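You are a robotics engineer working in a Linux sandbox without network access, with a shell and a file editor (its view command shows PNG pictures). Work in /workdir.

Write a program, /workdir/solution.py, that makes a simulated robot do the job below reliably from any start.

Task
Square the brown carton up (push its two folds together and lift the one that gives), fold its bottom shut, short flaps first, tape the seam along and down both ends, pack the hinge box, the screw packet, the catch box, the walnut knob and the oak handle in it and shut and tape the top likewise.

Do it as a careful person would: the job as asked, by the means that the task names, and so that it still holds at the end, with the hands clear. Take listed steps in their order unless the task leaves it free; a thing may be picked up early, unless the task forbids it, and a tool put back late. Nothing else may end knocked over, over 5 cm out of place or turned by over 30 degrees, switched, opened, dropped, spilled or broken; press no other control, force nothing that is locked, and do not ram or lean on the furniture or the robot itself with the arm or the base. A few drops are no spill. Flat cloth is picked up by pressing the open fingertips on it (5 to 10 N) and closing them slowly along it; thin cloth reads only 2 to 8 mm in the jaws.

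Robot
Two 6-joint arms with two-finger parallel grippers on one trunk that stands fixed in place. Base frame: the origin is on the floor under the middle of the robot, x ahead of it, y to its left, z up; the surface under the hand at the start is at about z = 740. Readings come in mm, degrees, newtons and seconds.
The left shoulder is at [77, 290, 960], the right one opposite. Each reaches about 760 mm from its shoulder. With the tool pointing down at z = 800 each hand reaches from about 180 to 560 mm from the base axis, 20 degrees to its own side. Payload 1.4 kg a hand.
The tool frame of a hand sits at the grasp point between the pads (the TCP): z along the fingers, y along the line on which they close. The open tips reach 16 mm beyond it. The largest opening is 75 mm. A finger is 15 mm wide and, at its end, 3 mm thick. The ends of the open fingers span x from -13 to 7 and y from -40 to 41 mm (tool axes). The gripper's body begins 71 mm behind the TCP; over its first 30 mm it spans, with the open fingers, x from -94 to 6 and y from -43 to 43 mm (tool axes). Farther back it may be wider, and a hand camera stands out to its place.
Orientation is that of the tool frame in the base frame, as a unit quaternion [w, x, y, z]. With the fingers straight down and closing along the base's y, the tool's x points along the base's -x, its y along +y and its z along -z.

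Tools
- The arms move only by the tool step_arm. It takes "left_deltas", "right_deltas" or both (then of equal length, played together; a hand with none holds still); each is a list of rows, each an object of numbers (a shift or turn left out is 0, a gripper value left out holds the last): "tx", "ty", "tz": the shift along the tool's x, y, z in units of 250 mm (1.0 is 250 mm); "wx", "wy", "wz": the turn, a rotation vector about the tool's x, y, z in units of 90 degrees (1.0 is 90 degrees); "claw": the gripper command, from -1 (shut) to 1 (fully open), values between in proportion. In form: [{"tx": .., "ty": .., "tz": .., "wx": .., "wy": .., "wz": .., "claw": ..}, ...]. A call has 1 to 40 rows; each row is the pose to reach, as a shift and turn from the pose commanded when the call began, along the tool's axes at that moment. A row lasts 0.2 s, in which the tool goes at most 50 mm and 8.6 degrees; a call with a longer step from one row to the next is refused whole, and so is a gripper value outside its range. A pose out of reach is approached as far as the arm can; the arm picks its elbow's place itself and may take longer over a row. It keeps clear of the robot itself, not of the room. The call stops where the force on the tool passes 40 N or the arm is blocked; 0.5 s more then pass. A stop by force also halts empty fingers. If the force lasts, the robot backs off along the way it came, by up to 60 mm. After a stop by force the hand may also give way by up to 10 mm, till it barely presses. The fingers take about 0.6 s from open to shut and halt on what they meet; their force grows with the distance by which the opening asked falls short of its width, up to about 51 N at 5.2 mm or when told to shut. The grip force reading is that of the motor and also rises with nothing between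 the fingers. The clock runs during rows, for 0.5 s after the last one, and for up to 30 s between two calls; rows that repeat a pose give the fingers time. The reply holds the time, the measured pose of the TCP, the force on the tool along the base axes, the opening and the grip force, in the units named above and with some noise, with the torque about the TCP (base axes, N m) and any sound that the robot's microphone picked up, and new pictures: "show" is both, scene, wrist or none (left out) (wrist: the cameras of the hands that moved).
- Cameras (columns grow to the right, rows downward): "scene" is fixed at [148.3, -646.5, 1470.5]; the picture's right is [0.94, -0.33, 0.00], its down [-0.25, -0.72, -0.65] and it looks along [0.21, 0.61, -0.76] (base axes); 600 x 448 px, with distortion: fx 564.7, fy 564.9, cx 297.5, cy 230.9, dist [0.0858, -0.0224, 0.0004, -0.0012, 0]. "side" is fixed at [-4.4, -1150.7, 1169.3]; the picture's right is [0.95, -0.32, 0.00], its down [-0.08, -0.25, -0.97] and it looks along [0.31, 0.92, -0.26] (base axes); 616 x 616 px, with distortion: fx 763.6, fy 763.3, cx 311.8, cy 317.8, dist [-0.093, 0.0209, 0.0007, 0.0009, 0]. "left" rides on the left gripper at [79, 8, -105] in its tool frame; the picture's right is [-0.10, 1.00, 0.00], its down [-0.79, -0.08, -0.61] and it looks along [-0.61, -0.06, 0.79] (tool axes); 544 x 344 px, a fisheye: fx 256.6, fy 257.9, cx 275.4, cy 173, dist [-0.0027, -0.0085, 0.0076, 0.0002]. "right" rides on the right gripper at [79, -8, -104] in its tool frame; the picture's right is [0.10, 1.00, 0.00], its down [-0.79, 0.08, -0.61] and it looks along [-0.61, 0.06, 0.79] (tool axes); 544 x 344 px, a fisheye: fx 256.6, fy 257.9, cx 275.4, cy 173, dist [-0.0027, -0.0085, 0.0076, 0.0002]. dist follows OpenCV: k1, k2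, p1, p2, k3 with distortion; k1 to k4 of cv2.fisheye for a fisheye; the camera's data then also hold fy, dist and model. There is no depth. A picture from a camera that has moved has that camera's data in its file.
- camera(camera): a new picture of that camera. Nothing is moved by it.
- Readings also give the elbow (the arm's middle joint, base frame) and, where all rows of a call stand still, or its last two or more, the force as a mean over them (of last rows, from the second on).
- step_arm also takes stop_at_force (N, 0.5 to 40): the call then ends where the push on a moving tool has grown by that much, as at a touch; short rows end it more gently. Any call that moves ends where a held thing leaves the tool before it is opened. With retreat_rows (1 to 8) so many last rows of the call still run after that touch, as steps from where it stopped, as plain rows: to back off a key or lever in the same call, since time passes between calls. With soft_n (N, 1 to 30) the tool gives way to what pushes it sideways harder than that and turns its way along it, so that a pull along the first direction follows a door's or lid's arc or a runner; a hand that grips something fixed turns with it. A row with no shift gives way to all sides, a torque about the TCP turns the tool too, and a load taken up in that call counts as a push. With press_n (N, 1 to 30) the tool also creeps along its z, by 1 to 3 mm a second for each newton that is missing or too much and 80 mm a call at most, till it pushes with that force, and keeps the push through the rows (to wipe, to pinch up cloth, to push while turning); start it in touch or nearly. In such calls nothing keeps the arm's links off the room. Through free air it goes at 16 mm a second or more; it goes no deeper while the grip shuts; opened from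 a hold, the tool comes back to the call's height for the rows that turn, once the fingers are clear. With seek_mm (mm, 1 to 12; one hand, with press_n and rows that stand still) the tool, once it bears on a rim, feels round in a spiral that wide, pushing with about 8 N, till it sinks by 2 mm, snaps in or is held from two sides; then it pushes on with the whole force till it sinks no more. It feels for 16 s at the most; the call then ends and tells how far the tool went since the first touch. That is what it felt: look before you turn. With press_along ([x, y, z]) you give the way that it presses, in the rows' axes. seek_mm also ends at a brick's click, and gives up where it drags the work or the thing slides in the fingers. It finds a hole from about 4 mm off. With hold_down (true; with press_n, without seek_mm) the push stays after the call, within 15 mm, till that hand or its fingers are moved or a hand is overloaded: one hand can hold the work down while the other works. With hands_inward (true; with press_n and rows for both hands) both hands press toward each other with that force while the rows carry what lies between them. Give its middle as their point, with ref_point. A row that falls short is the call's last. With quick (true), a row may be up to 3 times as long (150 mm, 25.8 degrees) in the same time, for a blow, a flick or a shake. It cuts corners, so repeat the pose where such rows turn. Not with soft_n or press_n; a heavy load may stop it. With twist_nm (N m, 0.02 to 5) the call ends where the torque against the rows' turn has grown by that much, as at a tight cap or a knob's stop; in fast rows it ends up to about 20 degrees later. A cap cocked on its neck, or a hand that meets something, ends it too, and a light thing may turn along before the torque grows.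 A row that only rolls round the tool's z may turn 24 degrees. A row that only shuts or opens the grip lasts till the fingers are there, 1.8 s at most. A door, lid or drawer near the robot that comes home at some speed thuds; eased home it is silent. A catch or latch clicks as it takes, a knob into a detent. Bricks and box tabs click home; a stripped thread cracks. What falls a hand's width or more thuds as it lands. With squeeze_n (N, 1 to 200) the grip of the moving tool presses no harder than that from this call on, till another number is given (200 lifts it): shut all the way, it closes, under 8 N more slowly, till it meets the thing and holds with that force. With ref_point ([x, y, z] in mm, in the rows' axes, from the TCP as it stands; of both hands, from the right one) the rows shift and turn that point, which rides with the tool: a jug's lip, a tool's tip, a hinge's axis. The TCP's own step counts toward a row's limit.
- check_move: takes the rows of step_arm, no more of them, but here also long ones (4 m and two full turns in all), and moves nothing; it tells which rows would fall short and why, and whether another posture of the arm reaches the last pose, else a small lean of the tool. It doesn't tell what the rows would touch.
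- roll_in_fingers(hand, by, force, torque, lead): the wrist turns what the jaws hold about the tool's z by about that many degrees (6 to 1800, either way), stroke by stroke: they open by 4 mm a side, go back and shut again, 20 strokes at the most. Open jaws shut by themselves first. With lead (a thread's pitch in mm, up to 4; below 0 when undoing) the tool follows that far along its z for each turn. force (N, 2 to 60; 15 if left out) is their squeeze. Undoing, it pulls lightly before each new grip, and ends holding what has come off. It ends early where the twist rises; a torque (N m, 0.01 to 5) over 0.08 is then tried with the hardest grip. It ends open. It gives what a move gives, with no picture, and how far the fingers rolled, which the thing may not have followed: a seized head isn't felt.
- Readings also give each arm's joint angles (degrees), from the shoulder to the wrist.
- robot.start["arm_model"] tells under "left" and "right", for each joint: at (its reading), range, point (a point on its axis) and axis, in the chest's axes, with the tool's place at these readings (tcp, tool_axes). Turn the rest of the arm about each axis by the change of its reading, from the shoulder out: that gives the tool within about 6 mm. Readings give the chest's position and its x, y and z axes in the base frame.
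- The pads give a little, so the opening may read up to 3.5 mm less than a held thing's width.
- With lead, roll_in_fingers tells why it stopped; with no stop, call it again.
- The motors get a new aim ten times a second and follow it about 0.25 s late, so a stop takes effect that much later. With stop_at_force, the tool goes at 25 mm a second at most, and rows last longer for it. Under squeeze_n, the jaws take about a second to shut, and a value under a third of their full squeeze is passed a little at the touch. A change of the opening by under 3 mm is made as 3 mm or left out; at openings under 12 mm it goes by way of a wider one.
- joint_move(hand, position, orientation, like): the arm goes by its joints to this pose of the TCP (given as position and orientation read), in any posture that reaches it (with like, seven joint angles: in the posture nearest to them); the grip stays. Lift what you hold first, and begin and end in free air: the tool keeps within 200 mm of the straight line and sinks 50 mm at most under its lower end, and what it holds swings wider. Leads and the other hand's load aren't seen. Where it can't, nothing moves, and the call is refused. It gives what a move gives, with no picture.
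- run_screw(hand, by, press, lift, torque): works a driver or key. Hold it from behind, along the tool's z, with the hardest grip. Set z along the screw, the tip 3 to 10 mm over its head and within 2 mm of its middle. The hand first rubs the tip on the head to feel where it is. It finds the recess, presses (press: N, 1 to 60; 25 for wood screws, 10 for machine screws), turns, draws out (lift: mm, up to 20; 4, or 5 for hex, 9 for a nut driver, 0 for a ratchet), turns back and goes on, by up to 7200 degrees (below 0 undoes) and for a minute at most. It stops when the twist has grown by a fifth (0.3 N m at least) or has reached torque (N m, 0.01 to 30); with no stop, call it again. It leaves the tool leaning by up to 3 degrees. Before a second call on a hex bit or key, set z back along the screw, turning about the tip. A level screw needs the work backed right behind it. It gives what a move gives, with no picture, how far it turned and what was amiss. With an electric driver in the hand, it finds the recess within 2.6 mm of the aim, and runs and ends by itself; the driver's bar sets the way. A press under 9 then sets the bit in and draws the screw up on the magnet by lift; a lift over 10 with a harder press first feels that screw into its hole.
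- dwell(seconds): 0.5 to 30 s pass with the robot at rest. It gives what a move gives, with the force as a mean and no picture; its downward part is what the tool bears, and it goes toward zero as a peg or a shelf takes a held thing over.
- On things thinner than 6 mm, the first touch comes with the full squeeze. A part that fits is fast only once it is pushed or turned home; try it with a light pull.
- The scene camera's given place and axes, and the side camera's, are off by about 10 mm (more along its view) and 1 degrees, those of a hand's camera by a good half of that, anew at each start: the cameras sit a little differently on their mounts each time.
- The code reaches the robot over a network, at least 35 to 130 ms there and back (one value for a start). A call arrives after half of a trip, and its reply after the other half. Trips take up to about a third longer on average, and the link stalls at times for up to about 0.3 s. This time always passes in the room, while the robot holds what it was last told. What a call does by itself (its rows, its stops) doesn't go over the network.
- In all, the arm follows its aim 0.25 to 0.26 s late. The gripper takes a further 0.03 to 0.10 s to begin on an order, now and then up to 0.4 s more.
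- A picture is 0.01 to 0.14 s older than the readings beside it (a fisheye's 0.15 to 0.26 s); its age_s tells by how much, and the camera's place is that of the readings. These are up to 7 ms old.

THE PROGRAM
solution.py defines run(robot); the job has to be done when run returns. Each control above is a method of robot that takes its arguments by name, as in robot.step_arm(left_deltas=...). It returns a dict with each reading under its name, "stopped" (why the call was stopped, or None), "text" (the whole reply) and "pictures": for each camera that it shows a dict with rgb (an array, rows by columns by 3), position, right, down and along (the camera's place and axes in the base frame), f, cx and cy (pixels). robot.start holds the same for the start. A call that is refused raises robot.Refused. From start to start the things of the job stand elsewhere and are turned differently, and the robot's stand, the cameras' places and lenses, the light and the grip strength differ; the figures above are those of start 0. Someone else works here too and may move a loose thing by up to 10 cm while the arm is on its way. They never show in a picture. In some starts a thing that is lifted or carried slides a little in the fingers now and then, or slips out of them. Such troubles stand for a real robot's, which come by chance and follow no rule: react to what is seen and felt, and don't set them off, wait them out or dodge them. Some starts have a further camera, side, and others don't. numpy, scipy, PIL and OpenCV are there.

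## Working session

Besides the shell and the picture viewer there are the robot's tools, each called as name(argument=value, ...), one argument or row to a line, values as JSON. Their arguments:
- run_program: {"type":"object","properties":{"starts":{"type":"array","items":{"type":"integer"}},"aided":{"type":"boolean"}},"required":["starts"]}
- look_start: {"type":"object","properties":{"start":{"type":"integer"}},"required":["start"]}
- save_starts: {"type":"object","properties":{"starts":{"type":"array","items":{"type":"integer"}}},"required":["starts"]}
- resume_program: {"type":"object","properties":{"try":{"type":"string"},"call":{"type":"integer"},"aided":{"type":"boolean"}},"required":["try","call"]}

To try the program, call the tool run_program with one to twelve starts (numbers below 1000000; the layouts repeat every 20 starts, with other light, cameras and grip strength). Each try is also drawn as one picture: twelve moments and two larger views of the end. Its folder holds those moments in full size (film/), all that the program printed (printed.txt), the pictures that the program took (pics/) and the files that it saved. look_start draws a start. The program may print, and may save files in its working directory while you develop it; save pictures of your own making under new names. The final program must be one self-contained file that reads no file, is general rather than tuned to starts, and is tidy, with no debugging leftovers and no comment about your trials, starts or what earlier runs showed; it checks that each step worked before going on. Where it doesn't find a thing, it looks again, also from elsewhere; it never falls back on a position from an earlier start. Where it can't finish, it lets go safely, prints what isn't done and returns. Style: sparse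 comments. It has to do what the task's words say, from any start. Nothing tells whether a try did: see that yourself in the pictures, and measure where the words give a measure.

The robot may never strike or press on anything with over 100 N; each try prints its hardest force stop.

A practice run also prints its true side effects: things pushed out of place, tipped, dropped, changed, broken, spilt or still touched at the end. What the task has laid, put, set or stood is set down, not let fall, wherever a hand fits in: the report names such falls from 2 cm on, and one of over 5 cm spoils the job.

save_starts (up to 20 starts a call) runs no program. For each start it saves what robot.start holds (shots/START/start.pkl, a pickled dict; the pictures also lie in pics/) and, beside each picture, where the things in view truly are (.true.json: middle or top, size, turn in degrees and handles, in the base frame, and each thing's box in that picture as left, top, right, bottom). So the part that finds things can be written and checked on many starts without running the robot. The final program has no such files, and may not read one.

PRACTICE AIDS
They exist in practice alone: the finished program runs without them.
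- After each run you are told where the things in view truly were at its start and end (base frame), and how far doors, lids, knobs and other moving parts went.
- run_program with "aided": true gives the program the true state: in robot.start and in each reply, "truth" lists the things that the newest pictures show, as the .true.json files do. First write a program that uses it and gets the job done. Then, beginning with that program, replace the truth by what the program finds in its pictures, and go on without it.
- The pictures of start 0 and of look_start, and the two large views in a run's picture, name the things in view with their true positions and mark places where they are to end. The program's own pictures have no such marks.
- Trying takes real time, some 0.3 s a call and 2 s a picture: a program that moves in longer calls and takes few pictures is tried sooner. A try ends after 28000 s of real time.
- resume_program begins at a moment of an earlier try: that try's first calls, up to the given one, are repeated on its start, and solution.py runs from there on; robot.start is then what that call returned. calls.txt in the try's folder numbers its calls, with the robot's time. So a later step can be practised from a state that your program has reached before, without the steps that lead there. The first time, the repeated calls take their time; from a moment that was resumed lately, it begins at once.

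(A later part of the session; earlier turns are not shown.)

run_program(
  starts=[0],
  aided=true,
)

```text
start 0: the program ran to its end; ended at 3 s after 6 calls; force stops 0; side effects: none; picture: runs/002_start0/film.png
truly, at the start (base frame, mm): brown carton middle [326.0, -127.0, 742.0], turned -79.0 degrees; hinge box middle [421.0, 144.0, 761.0], turned -81.0 degrees; brown carton inside top [284.0, -135.0, 808.0], turned -79.0 degrees; screw packet middle [331.0, 116.0, 763.0], turned -70.0 degrees; catch box middle [307.0, 216.0, 759.0], turned -77.0 degrees; walnut knob middle [395.0, 251.0, 765.0], turned -165.0 degrees; oak handle middle [327.0, 321.0, 760.0], turned -159.0 degrees; fittings board middle [354.0, 220.0, 744.0], turned -165.0 degrees; brown carton left wall middle [320.0, -97.0, 748.0], turned to 2.0 degrees (shut 90.0, open 0.0); brown carton left bottom flap middle [244.0, -112.0, 748.0], turned to 0.0 degrees (shut 90.0, open 0.0); brown carton front bottom flap middle [246.0, -142.0, 742.0], turned to 0.0 degrees (shut 90.0, open 0.0); brown carton back wall middle [349.0, -255.0, 750.0], turned to 178.0 degrees (shut 90.0, open 0.0); brown carton back bottom flap middle [269.0, -270.0, 750.0], turned to 0.0 degrees (shut 90.0, open 0.0); brown carton left top flap middle [396.0, -83.0, 748.0], turned to 0.0 degrees (shut 90.0, open 0.0); brown carton front top flap middle [406.0, -112.0, 742.0], turned to 0.0 degrees (shut 90.0, open 0.0); brown carton right wall middle [355.0, -285.0, 744.0], turned to 2.0 degrees (shut 90.0, open 0.0)
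truly, at the end (base frame, mm): brown carton middle [326.0, -127.0, 742.0], turned -79.0 degrees; hinge box middle [421.0, 144.0, 761.0], turned -81.0 degrees; brown carton inside top [284.0, -135.0, 808.0], turned -79.0 degrees; screw packet middle [331.0, 116.0, 763.0], turned -70.0 degrees; catch box middle [307.0, 216.0, 759.0], turned -77.0 degrees; walnut knob middle [395.0, 251.0, 765.0], turned -165.0 degrees; oak handle middle [327.0, 321.0, 760.0], turned -159.0 degrees; blue tape gun middle [329.0, -476.0, 769.0], turned -7.0 degrees; brown carton right wall middle [355.0, -285.0, 744.0], turned to 2.0 degrees (shut 90.0, open 0.0); brown carton right bottom flap middle [279.0, -299.0, 744.0], turned to -0.0 degrees (shut 90.0, open 0.0); brown carton right top flap middle [431.0, -270.0, 744.0], turned to -0.0 degrees (shut 90.0, open 0.0); brown carton back wall middle [349.0, -255.0, 750.0], turned to 178.0 degrees (shut 90.0, open 0.0); brown carton back bottom flap middle [269.0, -270.0, 750.0], turned to 0.0 degrees (shut 90.0, open 0.0); brown carton back top flap middle [429.0, -240.0, 750.0], turned to 0.0 degrees (shut 90.0, open 0.0); fittings board middle [354.0, 220.0, 744.0], turned -165.0 degrees; brown carton left wall middle [320.0, -97.0, 748.0], turned to 2.0 degrees (shut 90.0, open 0.0)
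truly, parts that move: brown carton left wall turns from 90 (shut) to 0 (open) degrees: 2 at the start, 2 to 2 on the way, 2 at the end; brown carton left bottom flap turns from 90 (shut) to 0 (open) degrees: 0 at the start, 0 to 0 on the way, 0 at the end; brown carton front bottom flap turns from 90 (shut) to 0 (open) degrees: 0 at the start, 0 to 0 on the way, 0 at the end; brown carton back wall turns from 90 (shut) to 0 (open) degrees: 178 at the start, 178 to 178 on the way, 178 at the end; brown carton back bottom flap turns from 90 (shut) to 0 (open) degrees: 0 at the start, 0 to 0 on the way, 0 at the end; brown carton left top flap turns from 90 (shut) to 0 (open) degrees: 0 at the start, 0 to 0 on the way, 0 at the end; brown carton front top flap turns from 90 (shut) to 0 (open) degrees: 0 at the start, 0 to 0 on the way, 0 at the end; brown carton right wall turns from 90 (shut) to 0 (open) degrees: 2 at the start, 2 to 2 on the way, 2 at the end
name': 'brown carton inside', 'top': [284.0, -135.0, 808.0], 'size': [178.0, 118.0], 'yaw': -79.0}, {'name': 'screw packet', 'centre': [331.0, 116.0, 763.0], 'size': [56.0, 40.0, 30.0], 'yaw': -70.0, 'tilt': 0, 'foot_top_z': [748.0, 778.0]}, {'name': 'catch box', 'centre': [307.0, 216.0, 759.0], 'size': [60.0, 32.0, 22.0], 'yaw': -77.0, 'tilt': 0, 'foot_top_z': [748.0, 770.0]}, {'name': 'walnut knob', 'centre': [395.0, 251.0, 765.0], 'size': [38.0, 38.0, 34.0], 'yaw': -165.0, 'tilt': 0, 'foot_top_z': [748.0, 782.0]}, {'name': 'oak handle', 'centre': [327.0, 321.0, 760.0], 'size': [90.0, 18.0, 25.0], 'yaw': -159.0, 'tilt': 0, 'foot_top_z': [748.0, 773.0]}, {'name': 'blue tape gun', 'centre': [329.0, -476.0, 769.0], 'size': [307.0, 125.0, 58.0], 'yaw': -7.0, 'tilt': 0, 'foot_top_z': [740.0, 798.0], 'handles': [[234.0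, -482.0, 769.0]]}, {'name': 'brown carton right wall', 'centre': [355.0, -285.0, 744.0], 'moves': 'turns', 'axis': [-0.98, -0.18, 0.0], 'pivot': [343.0, -220.0, 743.0], 'now': 2.0, 'shut_open': [90.0, 0.0]}, {'name': 'brown carton right bottom flap', 'centre': [279.0, -299.0, 744.0], 'handles': [[251.0, -283.0, 743.0]], 'moves': 'turns', 'axis': [-0.18, 0.98, -0.03], 'pivot': [311.0, -293.0, 744.0], 'now': -0.0, 'shut_open': [90.0, 0.0]}, {'name': 'brown carton right top flap', 'centre': [431.0, -270.0, 744.0], 'handles': [[455.0, -266.0, 744.0]], 'moves': 'turns', 'axis': [0.18, -0.98, 0.03], 'pivot': [398.0, -276.0, 744.0], 'now': -0.0, 'shut_open': [90.0, 0.0]}, {'name': 'brown carton back wall', 'centre': [349.0, -255.0, 750.0], 'moves': 'turns', 'axis': [-0.98, -0.18, 0.0], 'pivot': [367.0, -348.0, 748.0], 'now': 178.0, 'shut_open': [90.0, 0.0]}, {'name': 'brown carton back bottom flap', 'centre': [269.0, -270.0, 750.0], 'handles': [[251.0, -304.0, 750.0]], 'moves': 'turns', 'axis': [0.18, -0.98, 0.0], 'pivot': [302.0, -264.0, 750.0], 'now': 0.0, 'shut_open': [90.0, 0.0]}, {'name': 'brown carton back top flap', 'centre': [429.0, -240.0, 750.0], 'handles': [[454.0, -235.0, 750.0]], 'moves': 'turns', 'axis': [-0.18, 0.98, 0.0], 'pivot': [397.0, -246.0, 750.0], 'now': 0.0, 'shut_open': [90.0, 0.0]}, {'name': 'fittings board', 'centre': [354.0, 220.0, 744.0], 'size': [210.0, 300.0, 8.0], 'yaw': -165.0, 'tilt': 0, 'foot_top_z': [740.0, 748.0]}, {'name': 'brown carton left wall', 'centre': [320.0, -97.0, 748.0], 'moves': 'turns', 'axis': [-0.98, -0.18, 0.0], 'pivot': [332.0, -161.0, 748.0], 'now': 2.0, 'shut_open': [90.0, 0.0]}], 'pictures': {}}
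```

```bash
cd /workdir; ls -R runs; cut -c1-900 runs/002_start0/printed.txt; cat runs/002_start0/calls.txt
```

```text
runs:
002_start0

runs/002_start0:
calls.txt
film
film.png
pics
printed.txt
solution.py

runs/002_start0/film:
00_0s.png
01_0s.png
02_2s.png
03_2s.png
04_2s.png
05_2s.png
06_3s.png
07_3s.png
08_3s.png
09_3s.png
10_3s.png
11_3s.png

runs/002_start0/pics:
000_left.json
000_left.png
000_right.json
000_right.png
000_scene.json
000_scene.png
000_side.json
000_side.png
002_right.json
002_right.png
003_scene.json
003_scene.png
004_side.json
004_side.png
005_right.json
005_right.png
005_scene.json
005_scene.png
/workdir/runs/002_start0 ['.link', 'solution.py', 'printed.txt', 'pics'] 3.13.15 (main, Aug  5 2026, 12:25:43) [GCC 15.3.0]
['Refused', 'start']
[{"name": "brown carton", "centre": [326.0, -127.0, 742.0], "size": [190.0, 96.0, 4.0], "yaw": -79.0, "tilt": 0, "foot_top_z": [740.0, 743.0]}, {"name": "hinge box", "centre": [421.0, 144.0, 761.0], "size": [80.0, 42.0, 26.0], "yaw": -81.0, "tilt": 0, "foot_top_z": [748.0, 774.0]}, {"name": "brown carton inside", "top": [284.0, -135.0, 808.0], "size": [178.0, 118.0], "yaw": -79.0}, {"name": "screw packet", "centre": [331.0, 116.0, 763.0], "size": [56.0, 40.0, 30.0], "yaw": -70.0, "tilt": 0, "foot_top_z": [748.0, 778.0]}, {"name": "catch box", "centre": [307.0, 216.0, 759.0], "size": [60.0, 32.0, 22.0], "yaw": -77.0, "tilt": 0, "foot_top_z": [748.0, 770.0]}, {"name": "walnut knob", "centre": [395.0, 251.0, 765.0], "size": [38.0, 38.0, 34.0], "yaw": -165.0, "tilt": 0, "foot_top_z": [748.0, 782.0]}, {"name": "oak handle", "centre": [327.0, 321.0, 760.0], "size": [90.0, 18.0, 25.0], "yaw": -
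clock: 1.4
left_position: [313.4, 116.6, 952.9]
left_orientation: [0.002, 0.001, 1.0, -0.003]
left_wrist_force: [-0.5, 0.6, 1.0]
left_moment: [-0.02, 0.02, 0.01]
left_opening: 75.0
left_finger_force: 0.2
left_joint angles: [31.6, 16.8, 0.0, 91.4, 71.4, 89.7, 31.5]
left_elbow: [142.0, 249.9, 1213.1]
right_position: [330.0, -431.5, 960.3]
right_orientation: [0.002, 0.0, 1.0, -0.003]
right_wrist_force: [0.7, -0.6, 0.7]
right_moment: [-0.02, 0.0, -0.03]
right_opening: 75.0
right_finger_force: 0.0
right_joint angles: [-22.6, 14.7, 0.0, 92.4, 72.6, 90.3, -22.5]
right_elbow: [140.2, -333.1, 1215.0]
chest position: [-0.0, -0.2, 960.2]
chest axes: [[1.0, -0.0001, 0.0], [0.0001, 1.0, 0.0], [0.0, 0.0, 1.0]] 0.8683779239654541
right dict_keys(['stopped', 'text', 'taken', 'truth', 'pictures']) 0.6082754135131836
[{"name": "brown carton", "centre": [326.0, -127.0, 742.0], "size": [190.0, 96.0, 4.0], "yaw": -79.0, "tilt": 0, "foot_top_z": [740.0, 743.0]}, {"name": "hinge box", "centre": [421.0, 144.0, 761.0], "size": [80.0, 42.0, 26.0], "yaw": -81.0, "tilt": 0, "foot_top_z": [748.0, 774.0]}, {"name": "brown carton inside", "top": [284.0, -135.0, 808.0], "size": [178.0, 118.0], "yaw": -79.0}, {"name": "screw packet", "centre": [331.0, 116.0, 763.0], "size": [56.0, 40.0, 30.0], "yaw": -70.0, "tilt": 0, "foot_top_z": [748.0, 778.0]}, {"name": "catch box", "centre": [307.0, 216.0, 759.0], "size": [60.0, 32.0, 22.0], "yaw": -77.0, "tilt": 0, "foot_top_z": [748.0, 770.0]}, {"name": "walnut knob", "centre": [395.0, 251.0, 765.0], "size": [38.0, 38.0, 34.0], "yaw": -165.0, "tilt": 0, "foot_top_z": [748.0, 782.0]}, {"name": "oak handle", "centre": [327.0, 321.0, 760.0], "size": [90.0, 18.0, 25.0], "yaw": -
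scene dict_keys(['stopped', 'text', 'taken', 'truth', 'pictures']) 0.3841710090637207
[{"name": "brown carton", "centre": [326.0, -127.0, 742.0], "size": [190.0, 96.0, 4.0], "yaw": -79.0, "tilt": 0, "foot_top_z": [740.0, 743.0]}, {"name": "hinge box", "centre": [421.0, 144.0, 761.0], "size": [80.0, 42.0, 26.0], "yaw": -81.0, "tilt": 0, "foot_top_z": [748.0, 774.0]}, {"name": "brown carton inside", "top": [284.0, -135.0, 808.0], "size": [178.0, 118.0], "yaw": -79.0}, {"name": "screw packet", "centre": [331.0, 116.0, 763.0], "size": [56.0, 40.0, 30.0], "yaw": -70.0, "tilt": 0, "foot_top_z": [748.0, 778.0]}, {"name": "catch box", "centre": [307.0, 216.0, 759.0], "size": [60.0, 32.0, 22.0], "yaw": -77.0, "tilt": 0, "foot_top_z": [748.0, 770.0]}, {"name": "walnut knob", "centre": [395.0, 251.0, 765.0], "size": [38.0, 38.0, 34.0], "yaw": -165.0, "tilt": 0, "foot_top_z": [748.0, 782.0]}, {"name": "oak handle", "centre": [327.0, 321.0, 760.0], "size": [90.0, 18.0, 25.0], "yaw": -
side dict_keys(['stopped', 'text', 'taken', 'truth', 'pictures']) 0.48755979537963867
[{"name": "brown carton", "centre": [326.0, -127.0, 742.0], "size": [190.0, 96.0, 4.0], "yaw": -79.0, "tilt": 0, "foot_top_z": [740.0, 743.0]}, {"name": "hinge box", "centre": [421.0, 144.0, 761.0], "size": [80.0, 42.0, 26.0], "yaw": -81.0, "tilt": 0, "foot_top_z": [748.0, 774.0]}, {"name": "brown carton inside", "top": [284.0, -135.0, 808.0], "size": [178.0, 118.0], "yaw": -79.0}, {"name": "screw packet", "centre": [331.0, 116.0, 763.0], "size": [56.0, 40.0, 30.0], "yaw": -70.0, "tilt": 0, "foot_top_z": [748.0, 778.0]}, {"name": "catch box", "centre": [307.0, 216.0, 759.0], "size": [60.0, 32.0, 22.0], "yaw": -77.0, "tilt": 0, "foot_top_z": [748.0, 770.0]}, {"name": "walnut knob", "centre": [395.0, 251.0, 765.0], "size":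 [38.0, 38.0, 34.0], "yaw": -165.0, "tilt": 0, "foot_top_z": [748.0, 782.0]}, {"name": "oak handle", "centre": [327.0, 321.0, 760.0], "size": [90.0, 18.0, 25.0], "yaw": -
clock: 3.0
left_position: [313.5, 116.8, 952.9]
left_orientation: [0.002, 0.001, 1.0, -0.004]
left_wrist_force: [-0.3, -0.6, -0.5]
left_moment: [-0.01, 0.03, 0.01]
left_opening: 75.0
left_finger_force: 0.0
left_joint angles: [31.5, 16.8, 0.0, 91.4, 71.4, 89.7, 31.4]
left_elbow: [142.0, 249.9, 1213.1]
right_position: [378.3, -431.1, 861.0]
right_orientation: [0.001, -0.001, 1.0, -0.003]
right_wrist_force: [-3.2, 0.8, 0.1]
right_moment: [-0.02, 0.06, -0.03]
right_opening: 75.0
right_finger_force: 0.1
right_joint angles: [-19.8, 29.2, 0.0, 95.3, 55.3, 90.2, -19.9]
right_elbow: [200.1, -349.9, 1190.9]
right joints allow a turn about the tool's z of: [140.0, -100.0]
chest position: [-0.0, -0.2, 960.2]
chest axes: [[1.0, 0.0, 0.0], [0.0, 1.0, 0.0], [0.0, 0.0, 1.0]]
[{"name": "brown carton", "centre": [326.0, -127.0, 742.0], "size": [190.0, 96.0, 4.0], "yaw": -79.0, "tilt": 0, "foot_top_z": [740.0, 743.0]}, {"name": "hinge box", "centre": [421.0, 144.0, 761.0], "size": [80.0, 42.0, 26.0], "yaw": -81.0, "tilt": 0, "foot_top_z": [748.0, 774.0]}, {"name": "brown carton inside", "top": [284.0, -135.0, 808.0], "size": [178.0, 118.0], "yaw": -79.0}, {"name": "screw packet", "centre": [331.0, 116.0, 763.0], "size": [56.0, 40.0, 30.0], "yaw": -70.0, "tilt": 0, "foot_top_z": [748.0, 778.0]}, {"name": "catch box", "centre": [307.0, 216.0, 759.0], "size": [60.0, 32.0, 22.0], "yaw": -77.0, "tilt": 0, "foot_top_z": [748.0, 770.0]}, {"name": "walnut knob", "centre": [395.0, 251.0, 765.0], "size": [38.0, 38.0, 34.0], "yaw": -165.0, "tilt": 0, "foot_top_z": [748.0, 782.0]}, {"name": "oak handle", "centre": [327.0, 321.0, 760.0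], "size": [90.0, 18.0, 25.0], "yaw": -
{'stopped': None, 'text': 'right hand would fall short: row 1 (row 1: joint 4 at its end (1 is at the shoulder); short by 362.0 mm and 0.0 degrees; no clear posture reaches the last pose from here)', 'right hand would fall short': 'row 1 (row 1: joint 4 at its end (1 is at the shoulder); short by 362.0 mm and 0.0 degrees; no clear posture reaches the last pose from here)', 'truth': [{'name': 'brown carton', 'centre': [326.0, -127.0, 742.0], 'size': [190.0, 96.0, 4.0], 'yaw': -79.0, 'tilt': 0, 'foot_top_z': [740.0, 743.0]}, {'name': 'hinge box', 'centre': [421.0, 144.0, 761.0], 'size': [80.0, 42.0, 26.0], 'yaw': -81.0, 'tilt': 0, 'foot_top_z': [748.0, 774.0]}, {'name': 'brown carton inside', 'top': [284.0, -135.0, 808.0], 'size': [178.0, 118.0], 'yaw': -79.0}, {'name': 'screw packet', 'centre': [331.0, 116.0, 763.0], 'size': [56.0, 40.0, 30.0], 'yaw': -70.0, 'tilt': 0, 'foot_top_z': [748.
1 1.4 s joint_move
2 1.4 s camera
3 1.5 s camera
4 1.6 s camera
5 3.0 s step_arm
6 3.1 s check_move
```

View /workdir/runs/002_start0/film.png

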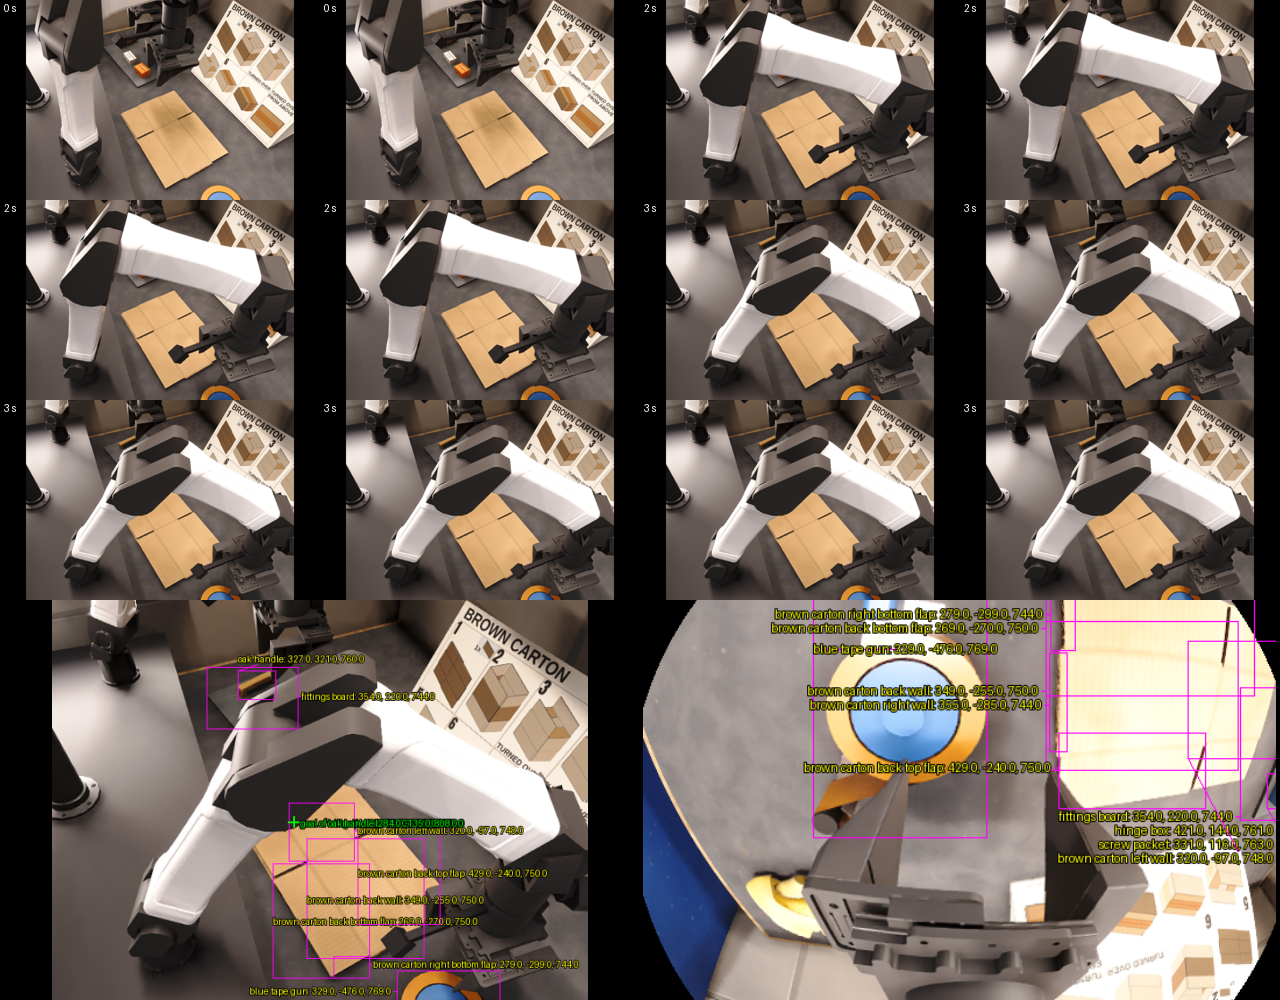

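```bash
cd /workdir; mkdir -p dev; cat > dev/kin.py <<'EOF'
import numpy as np, pickle
from scipy.spatial.transform import Rotation as Rot
def rodr(a, t):
    K=np.array([[0,-a[2],a[1]],[a[2],0,-a[0]],[-a[1],a[0],0]])
    return np.eye(3)+np.sin(t)*K+(1-np.cos(t))*K@K
class Kin:
    def __init__(s, start, hand):
        m=start['arm_model'][hand]
        s.idx=[i for i,r in enumerate(m['range']) if r[1]>r[0]]
        s.at=np.array(m['at'])[s.idx]; s.rng=np.array(m['range'])[s.idx]
        c=np.array(start['chest position'])
        s.pt=np.array(m['point'])[s.idx]+c
        s.ax=np.array(m['axis'])[s.idx]; s.ax/=np.linalg.norm(s.ax,axis=1)[:,None]
        s.tcp=np.array(m['tcp'])+c; s.R=Rot.from_matrix(np.array(m['tool_axes']).T).as_matrix()
    def fk(s,q,full=False):
        R=np.eye(3); t=np.zeros(3); P=[];A=[]
        for i in range(6):
            P.append(R@s.pt[i]+t); A.append(R@s.ax[i])
            r=rodr(s.ax[i],np.radians(q[i]-s.at[i]))
            t=t+R@(s.pt[i]-r@s.pt[i]); R=R@r
        p=R@s.tcp+t; Rt=R@s.R
        return (p,Rt,np.array(P),np.array(A)) if full else (p,Rt)
    def ik(s,p,R,q0=None,it=60,margin=0):
        q=np.array(s.at if q0 is None else q0,float)
        for k in range(it):
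            pp,RR,P,A=s.fk(q,True)
            e=np.r_[p-pp,200*Rot.from_matrix(R@RR.T).as_rotvec()]
            if np.linalg.norm(e)<0.05: break
            J=np.vstack([np.cross(A,pp-P).T,200*A.T])
            dq=np.degrees(np.linalg.solve(J.T@J+100*np.eye(6),J.T@e))
            dq*=min(1,20/np.abs(dq).max())
            q=np.clip(q+dq,s.rng[:,0]+margin,s.rng[:,1]-margin)
        return q,np.linalg.norm(e)
def frame(z,x):
    z=np.array(z,float); z/=np.linalg.norm(z); x=np.array(x,float); x-=z*(x@z); x/=np.linalg.norm(x)
    return np.column_stack([x,np.cross(z,x),z])
def load(i=0):
    s=pickle.load(open(f'/workdir/shots/{i}/start.pkl','rb'))
    return {h:Kin(s,h) for h in ('left','right')}
EOF
cat > dev/lib.py <<'EOF'
import numpy as np, pickle, json, os, cv2, sys
from scipy.spatial.transform import Rotation as Rot, Slerp
from kin import *
np.set_printoptions(precision=1,suppress=True,linewidth=200)
A=lambda *a: np.array(a,float)
X,Y,Z=np.eye(3)
def q2R(q): return Rot.from_quat([q[1],q[2],q[3],q[0]]).as_matrix()
def R2q(R): x,y,z,w=Rot.from_matrix(R).as_quat(); return [float(w),float(x),float(y),float(z)]
def rot(ax,deg): ax=np.array(ax,float); return Rot.from_rotvec(ax/np.linalg.norm(ax)*np.radians(deg)).as_matrix()
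DOWN=frame([0,0,-1],[-1,0,0])
def down(yaw): return rot(Z,yaw)@DOWN
HANDS=('left','right')
class Bot:
    def __init__(s,robot,resume=None):
        s.robot=robot; s.r=dict(robot.start); s.n=0; s.T={}
        s.kin=load(0); s.mem={}
        if resume:
            st=pickle.load(open(f'/workdir/runs/{resume[0]}/state/{resume[1]}.pkl','rb'))
            s.cmd=st['cmd']; s.n=st['n']; s.T=st['T']; s.mem=st['mem']; s.r=st['r']
        else:
            s.cmd={h:s.pose(h) for h in HANDS}
        s.upd(robot.start,False)
    def upd(s,r,count=True):
        for k,v in r.items():
            if k!='pictures': s.r[k]=v
        if 'truth' in r:
            s.fresh={t['name'].replace('brown carton ','') for t in r['truth']}
            for t in r['truth']: s.T[t['name'].replace('brown carton ','')]=t
        if count: s.n+=1
        return r
    def save(s,label=''):
        os.makedirs('state',exist_ok=True)
        pickle.dump(dict(cmd=s.cmd,n=s.n,T=s.T,mem=s.mem,r=s.r),open(f'state/{s.n}.pkl','wb'))
        if label: print('## call',s.n,label)
    def pose(s,h): return np.array(s.r[h+'_position'],float),q2R(s.r[h+'_orientation'])
    def force(s,h): return np.array(s.r[h+'_wrist_force'])
    def q(s,h): return np.array(s.r[h+'_joint angles'])[[0,1,3,4,5,6]]
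    def rep(s,h):
        p,R=s.pose(h); cp,cR=s.cmd[h]
        return f"{h[0]} p{p} e{p-cp} er{np.degrees(Rot.from_matrix(R@cR.T).as_rotvec())} F{s.force(h)} o{s.r[h+'_opening']} g{s.r[h+'_finger_force']} q{s.q(h).round().astype(int)}"
    def jm(s,h,p,R,like=None,v=True):
        kw={} if like is None else dict(like=like)
        r=s.upd(s.robot.joint_move(hand=h,position=[float(x) for x in p],orientation=R2q(R),**kw))
        s.cmd[h]=(np.array(p,float),R)
        if v: print(s.n,'jm',s.rep(h),r['stopped'] or '')
        s.save(); return r
    def go(s,left=None,right=None,step=30,rstep=7,hold=1,v=True,**kw):
        """left/right: (p,R[,claw]) or lists of them, of equal length"""
        W={h:(w if isinstance(w,list) else [w]) for h,w in zip(HANDS,(left,right)) if w is not None}
        n=max(len(w) for w in W.values())
        seq={h:[] for h in W}; cur={h:s.cmd[h] for h in W}
        for i in range(n):
            tg={}
            for h,w in W.items():
                t=w[min(i,len(w)-1)]
                tg[h]=(cur[h][0] if t[0] is None else np.array(t[0],float),cur[h][1] if t[1] is None else t[1],t[2] if len(t)>2 else None)
            k=int(np.ceil(max(1,*[max(np.linalg.norm(tg[h][0]-cur[h][0])/step,np.degrees(Rot.from_matrix(tg[h][1]@cur[h][1].T).magnitude())/rstep) for h in W])-1e-6))
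            for h in W:
                rv=Rot.from_matrix(tg[h][1]@cur[h][1].T).as_rotvec()
                for j in range(1,k+1):
                    seq[h].append((cur[h][0]+(tg[h][0]-cur[h][0])*j/k,Rot.from_rotvec(rv*j/k).as_matrix()@cur[h][1],tg[h][2]))
                cur[h]=tg[h][:2]
        for h in W: seq[h]+=[seq[h][-1]]*hold
        N=len(next(iter(seq.values())))
        for a in range(0,N,40):
            args={}
            for h in W:
                p0,R0=s.cmd[h]; rows=[]
                for p,R,c in seq[h][a:a+40]:
                    t=R0.T@(p-p0)/250; w=Rot.from_matrix(R0.T@R).as_rotvec()/(np.pi/2)
                    row=dict(zip(('tx','ty','tz','wx','wy','wz'),map(float,np.r_[t,w])))
                    if c is not None: row['claw']=float(np.clip(c/37.5-1,-1,1))
                    rows.append(row)
                args[h+'_deltas']=rows
            r=s.upd(s.robot.step_arm(**args,**kw))
            extra=[l for l in r['text'].split('\n') if not l.startswith(('clock','left_','right_','chest','left joints allow','right joints allow'))]
            for h in W: s.cmd[h]=seq[h][min(a+40,N)-1][:2]
            if v or extra:
                print(s.n,'go',' | '.join(s.rep(h) for h in W),' ; '.join(extra))
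            bad=r['stopped'] or any('short' in l for l in extra)
            if bad or 'press_n' in kw or 'soft_n' in kw:
                for h in W: s.cmd[h]=s.pose(h)
            s.save()
            if bad: break
        return r
    def grip(s,h,w,n=3,**kw): return s.go(**{h:(None,None,w)},hold=n,**kw)
    def cam(s,c,name=None):
        r=s.upd(s.robot.camera(camera=c)); s.save()
        return r['pictures'][c]
    def dwell(s,t):
        r=s.upd(s.robot.dwell(seconds=t)); s.save(); return r
    def carton(s):
        c=s.T.get('brown carton',{})
        o=f"   C {c.get('centre')} yaw{c.get('yaw')} tilt{c.get('tilt')}{'' if 'brown carton' in s.fresh else '(old)'} "
        for k,t in sorted(s.T.items(),key=lambda kv:kv[0].split()[::-1]):
            if 'now' in t: o+=''.join(w[0] for w in k.split())+f"={t['now']:.0f}{'' if k in s.fresh else '?'} "
        return o
EOF
cat > dev/mont.py <<'EOF'
import sys,glob,cv2,numpy as np
# mont.py run pattern [cols] [scale] [from]
run=sorted(glob.glob('/workdir/runs/*'))[-1] if sys.argv[1]=='-' else glob.glob(f'/workdir/runs/{sys.argv[1]}*')[0]
pats=sys.argv[2].split(',')
cols=int(sys.argv[3]) if len(sys.argv)>3 else 3
sc=float(sys.argv[4]) if len(sys.argv)>4 else 1
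fr=int(sys.argv[5]) if len(sys.argv)>5 else 1
to=int(sys.argv[6]) if len(sys.argv)>6 else 1e9
fs=sorted({f for p in pats for f in glob.glob(f'{run}/pics/*{p}*.png')},key=lambda f:(int(f.split('/')[-1].split('_')[0]),f))
fs=[f for f in fs if fr<=int(f.split('/')[-1].split('_')[0])<=to]
ims=[]
for f in fs:
    im=cv2.imread(f); im=cv2.resize(im,None,fx=sc,fy=sc,interpolation=cv2.INTER_CUBIC if sc>1 else cv2.INTER_AREA)
    cv2.putText(im,f.split('/')[-1][:-4],(4,16),0,0.55,(0,255,255),2); ims.append(im)
H=max(i.shape[0] for i in ims); W=max(i.shape[1] for i in ims)
rows=(len(ims)+cols-1)//cols
out=np.zeros((rows*H,cols*W,3),np.uint8)
for k,im in enumerate(ims): out[k//cols*H:k//cols*H+im.shape[0],k%cols*W:k%cols*W+im.shape[1]]=im
cv2.imwrite('/workdir/v/m.png',out); print(run,len(fs),out.shape)
EOF
cat > solution.py <<'EOF'
import sys; sys.path.insert(0,'/workdir/dev')
from lib import *
def look(b,h,target,campos,xdir):
    pass
def run(robot):
    b=Bot(robot)
    b.jm('right',A(380,-480,900),down(0)); b.cam('right')
    b.go(right=(A(520,-490,860),down(0))); b.cam('right')
    b.go(right=(A(560,-490,830),down(0))); b.cam('right')
    b.go(right=(A(560,-490,830),rot(Y,25)@down(0))); b.cam('right')
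    b.go(right=(A(500,-490,900),down(0)))
    b.go(right=(A(470,-570,830),rot(X,20)@down(-80))); b.cam('right')
    b.go(right=(A(470,-500,900),down(0)))
    b.go(right=(A(470,-430,830),rot(X,-20)@down(80))); b.cam('right')
    b.go(right=(A(470,-500,900),down(0)))
    b.cam('side')
EOF
```

```text
(no output)
```

run_program(
  starts=[0],
  aided=true,
)

```text
start 0: the program ran to its end; ended at 15 s after 16 calls; force stops 0; side effects: none; picture: runs/003_start0/film.png
truly, at the start (base frame, mm): brown carton middle [326.0, -127.0, 742.0], turned -79.0 degrees; hinge box middle [421.0, 144.0, 761.0], turned -81.0 degrees; brown carton inside top [284.0, -135.0, 808.0], turned -79.0 degrees; screw packet middle [331.0, 116.0, 763.0], turned -70.0 degrees; catch box middle [307.0, 216.0, 759.0], turned -77.0 degrees; walnut knob middle [395.0, 251.0, 765.0], turned -165.0 degrees; oak handle middle [327.0, 321.0, 760.0], turned -159.0 degrees; fittings board middle [354.0, 220.0, 744.0], turned -165.0 degrees; brown carton left wall middle [320.0, -97.0, 748.0], turned to 2.0 degrees (shut 90.0, open 0.0); brown carton left bottom flap middle [244.0, -112.0, 748.0], turned to 0.0 degrees (shut 90.0, open 0.0); brown carton front bottom flap middle [246.0, -142.0, 742.0], turned to 0.0 degrees (shut 90.0, open 0.0); brown carton back wall middle [349.0, -255.0, 750.0], turned to 178.0 degrees (shut 90.0, open 0.0); brown carton back bottom flap middle [269.0, -270.0, 750.0], turned to 0.0 degrees (shut 90.0, open 0.0); brown carton left top flap middle [396.0, -83.0, 748.0], turned to 0.0 degrees (shut 90.0, open 0.0); brown carton front top flap middle [406.0, -112.0, 742.0], turned to 0.0 degrees (shut 90.0, open 0.0); brown carton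 right wall middle [355.0, -285.0, 744.0], turned to 2.0 degrees (shut 90.0, open 0.0)
truly, at the end (base frame, mm): brown carton middle [326.0, -127.0, 742.0], turned -79.0 degrees; hinge box middle [421.0, 144.0, 761.0], turned -81.0 degrees; brown carton inside top [284.0, -135.0, 808.0], turned -79.0 degrees; screw packet middle [331.0, 116.0, 763.0], turned -70.0 degrees; catch box middle [307.0, 216.0, 759.0], turned -77.0 degrees; walnut knob middle [395.0, 251.0, 765.0], turned -165.0 degrees; oak handle middle [327.0, 321.0, 760.0], turned -159.0 degrees; blue tape gun middle [329.0, -476.0, 769.0], turned -7.0 degrees; fittings board middle [354.0, 220.0, 744.0], turned -165.0 degrees; brown carton right top flap middle [431.0, -270.0, 744.0], turned to -0.0 degrees (shut 90.0, open 0.0); yellow duster middle [661.0, -645.0, 760.0], its own corners [[718.0, -605.0, 741.0], [756.0, -682.0, 743.0], [655.0, -602.0, 784.0], [594.0, -577.0, 741.0]], 20% lying open; brown carton right wall middle [355.0, -285.0, 744.0], turned to 2.0 degrees (shut 90.0, open 0.0); brown carton back top flap middle [429.0, -240.0, 750.0], turned to 0.0 degrees (shut 90.0, open 0.0); brown carton left wall middle [320.0, -97.0, 748.0], turned to 2.0 degrees (shut 90.0, open 0.0); brown carton back wall middle [349.0, -255.0, 750.0], turned to 178.0 degrees (shut 90.0, open 0.0); brown carton left top flap middle [396.0, -83.0, 748.0], turned to 0.0 degrees (shut 90.0, open 0.0)
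truly, parts that move: brown carton left wall turns from 90 (shut) to 0 (open) degrees: 2 at the start, 2 to 2 on the way, 2 at the end; brown carton left bottom flap turns from 90 (shut) to 0 (open) degrees: 0 at the start, 0 to 0 on the way, 0 at the end; brown carton front bottom flap turns from 90 (shut) to 0 (open) degrees: 0 at the start, 0 to 0 on the way, 0 at the end; brown carton back wall turns from 90 (shut) to 0 (open) degrees: 178 at the start, 178 to 178 on the way, 178 at the end; brown carton back bottom flap turns from 90 (shut) to 0 (open) degrees: 0 at the start, 0 to 0 on the way, 0 at the end; brown carton left top flap turns from 90 (shut) to 0 (open) degrees: 0 at the start, 0 to 0 on the way, 0 at the end; brown carton front top flap turns from 90 (shut) to 0 (open) degrees: 0 at the start, 0 to 0 on the way, 0 at the end; brown carton right wall turns from 90 (shut) to 0 (open) degrees: 2 at the start, 2 to 2 on the way, 2 at the end
1 jm r p[ 380.8 -481.6  900.6] e[ 0.8 -1.6  0.6] er[-0.5 -0.1  0.1] F[-1.4  0.4  0.1] o75.0 g0.0 q[-26  32  82  66  90 -26] 
3 go r p[ 513.  -495.   865.7] e[-7.  -5.   5.7] er[-1.8 -4.6  0.3] F[-3.   0.9 -0.9] o75.0 g0.1 q[-21  69  22  84  90 -22] right hand out of reach, approached as far as the arm can: row 5 (row 5: joint 4 at its end (1 is at the shoulder); short by 27.0 mm and 0.0 degrees)
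5 go r p[ 514.2 -494.4  863.7] e[-45.8  -4.4  33.7] er[-1.8 -4.6  0.3] F[-1.9  1.1 -1.1] o75.0 g0.1 q[-21  70  21  84  90 -22] right hand out of reach, approached as far as the arm can: row 1 (row 1: joint 4 at its end (1 is at the shoulder); short by 27.0 mm and 2.0 degrees)
7 go r p[ 508.8 -492.4  861.4] e[-51.2  -2.4  31.4] er[ -1.2 -28.3   0.6] F[ 0.7  0.1 -0.8] o75.0 g0.0 q[-21  69  24  84  90 -22] right hand out of reach, approached as far as the arm can: row 1 (row 1: joint 4 at its end (1 is at the shoulder); short by 11.0 mm and 6.0 degrees)
9 go r p[ 506.1 -490.9  864.9] e[  6.1  -0.9 -35.1] er[-1.3 -3.  -0. ] F[ 3.6 -0.1 -0.7] o75.0 g0.0 q[-21  68  25  84  90 -21] right hand out of reach, approached as far as the arm can: row 1 (row 1: joint 4 at its end (1 is at the shoulder); short by 16.0 mm and 2.0 degrees)
10 go r p[ 501.8 -494.4  863.4] e[31.8 75.6 33.4] er[-19.4 -15.   75.8] F[-5.   2.4 -0.7] o75.0 g0.0 q[-22  68  25  84  90 -19] right hand out of reach, approached as far as the arm can: row 1 (row 1: joint 4 at its end (1 is at the shoulder); short by 4.0 mm and 4.0 degrees)
12 go r p[ 478.8 -497.9  889.5] e[  8.8   2.1 -10.5] er[-0.5 -1.1 -0.9] F[-7.   2.4 -1.8] o75.0 g0.1 q[-23  60  34  84  90 -22] right hand out of reach, approached as far as the arm can: row 2 (row 2: joint 4 at its end (1 is at the shoulder); short by 12.0 mm and 1.0 degrees)
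13 go r p[ 452.9 -422.5  835.3] e[-17.1   7.5   5.3] er[ 1.8  3.4 -0.1] F[ 1.7 -0.3  0.1] o75.0 g0.0 q[ -4  39  91  52 108 -84] 
15 go r p[ 468.  -497.7  897.4] e[-2.   2.3 -2.6] er[-0.9  0.5  3.4] F[ 1.7 -1.3 -0.7] o75.0 g0.1 q[-23  58  38  84  91 -26] right hand out of reach, approached as far as the arm can: row 12 (row 12: joint 4 at its end (1 is at the shoulder); short by 5.0 mm and 3.0 degrees)
```

```bash
cd /workdir; python3 dev/mont.py - right 2 1.8
```

```text
/workdir/runs/003_start0 6 (1857, 1958, 3)
```

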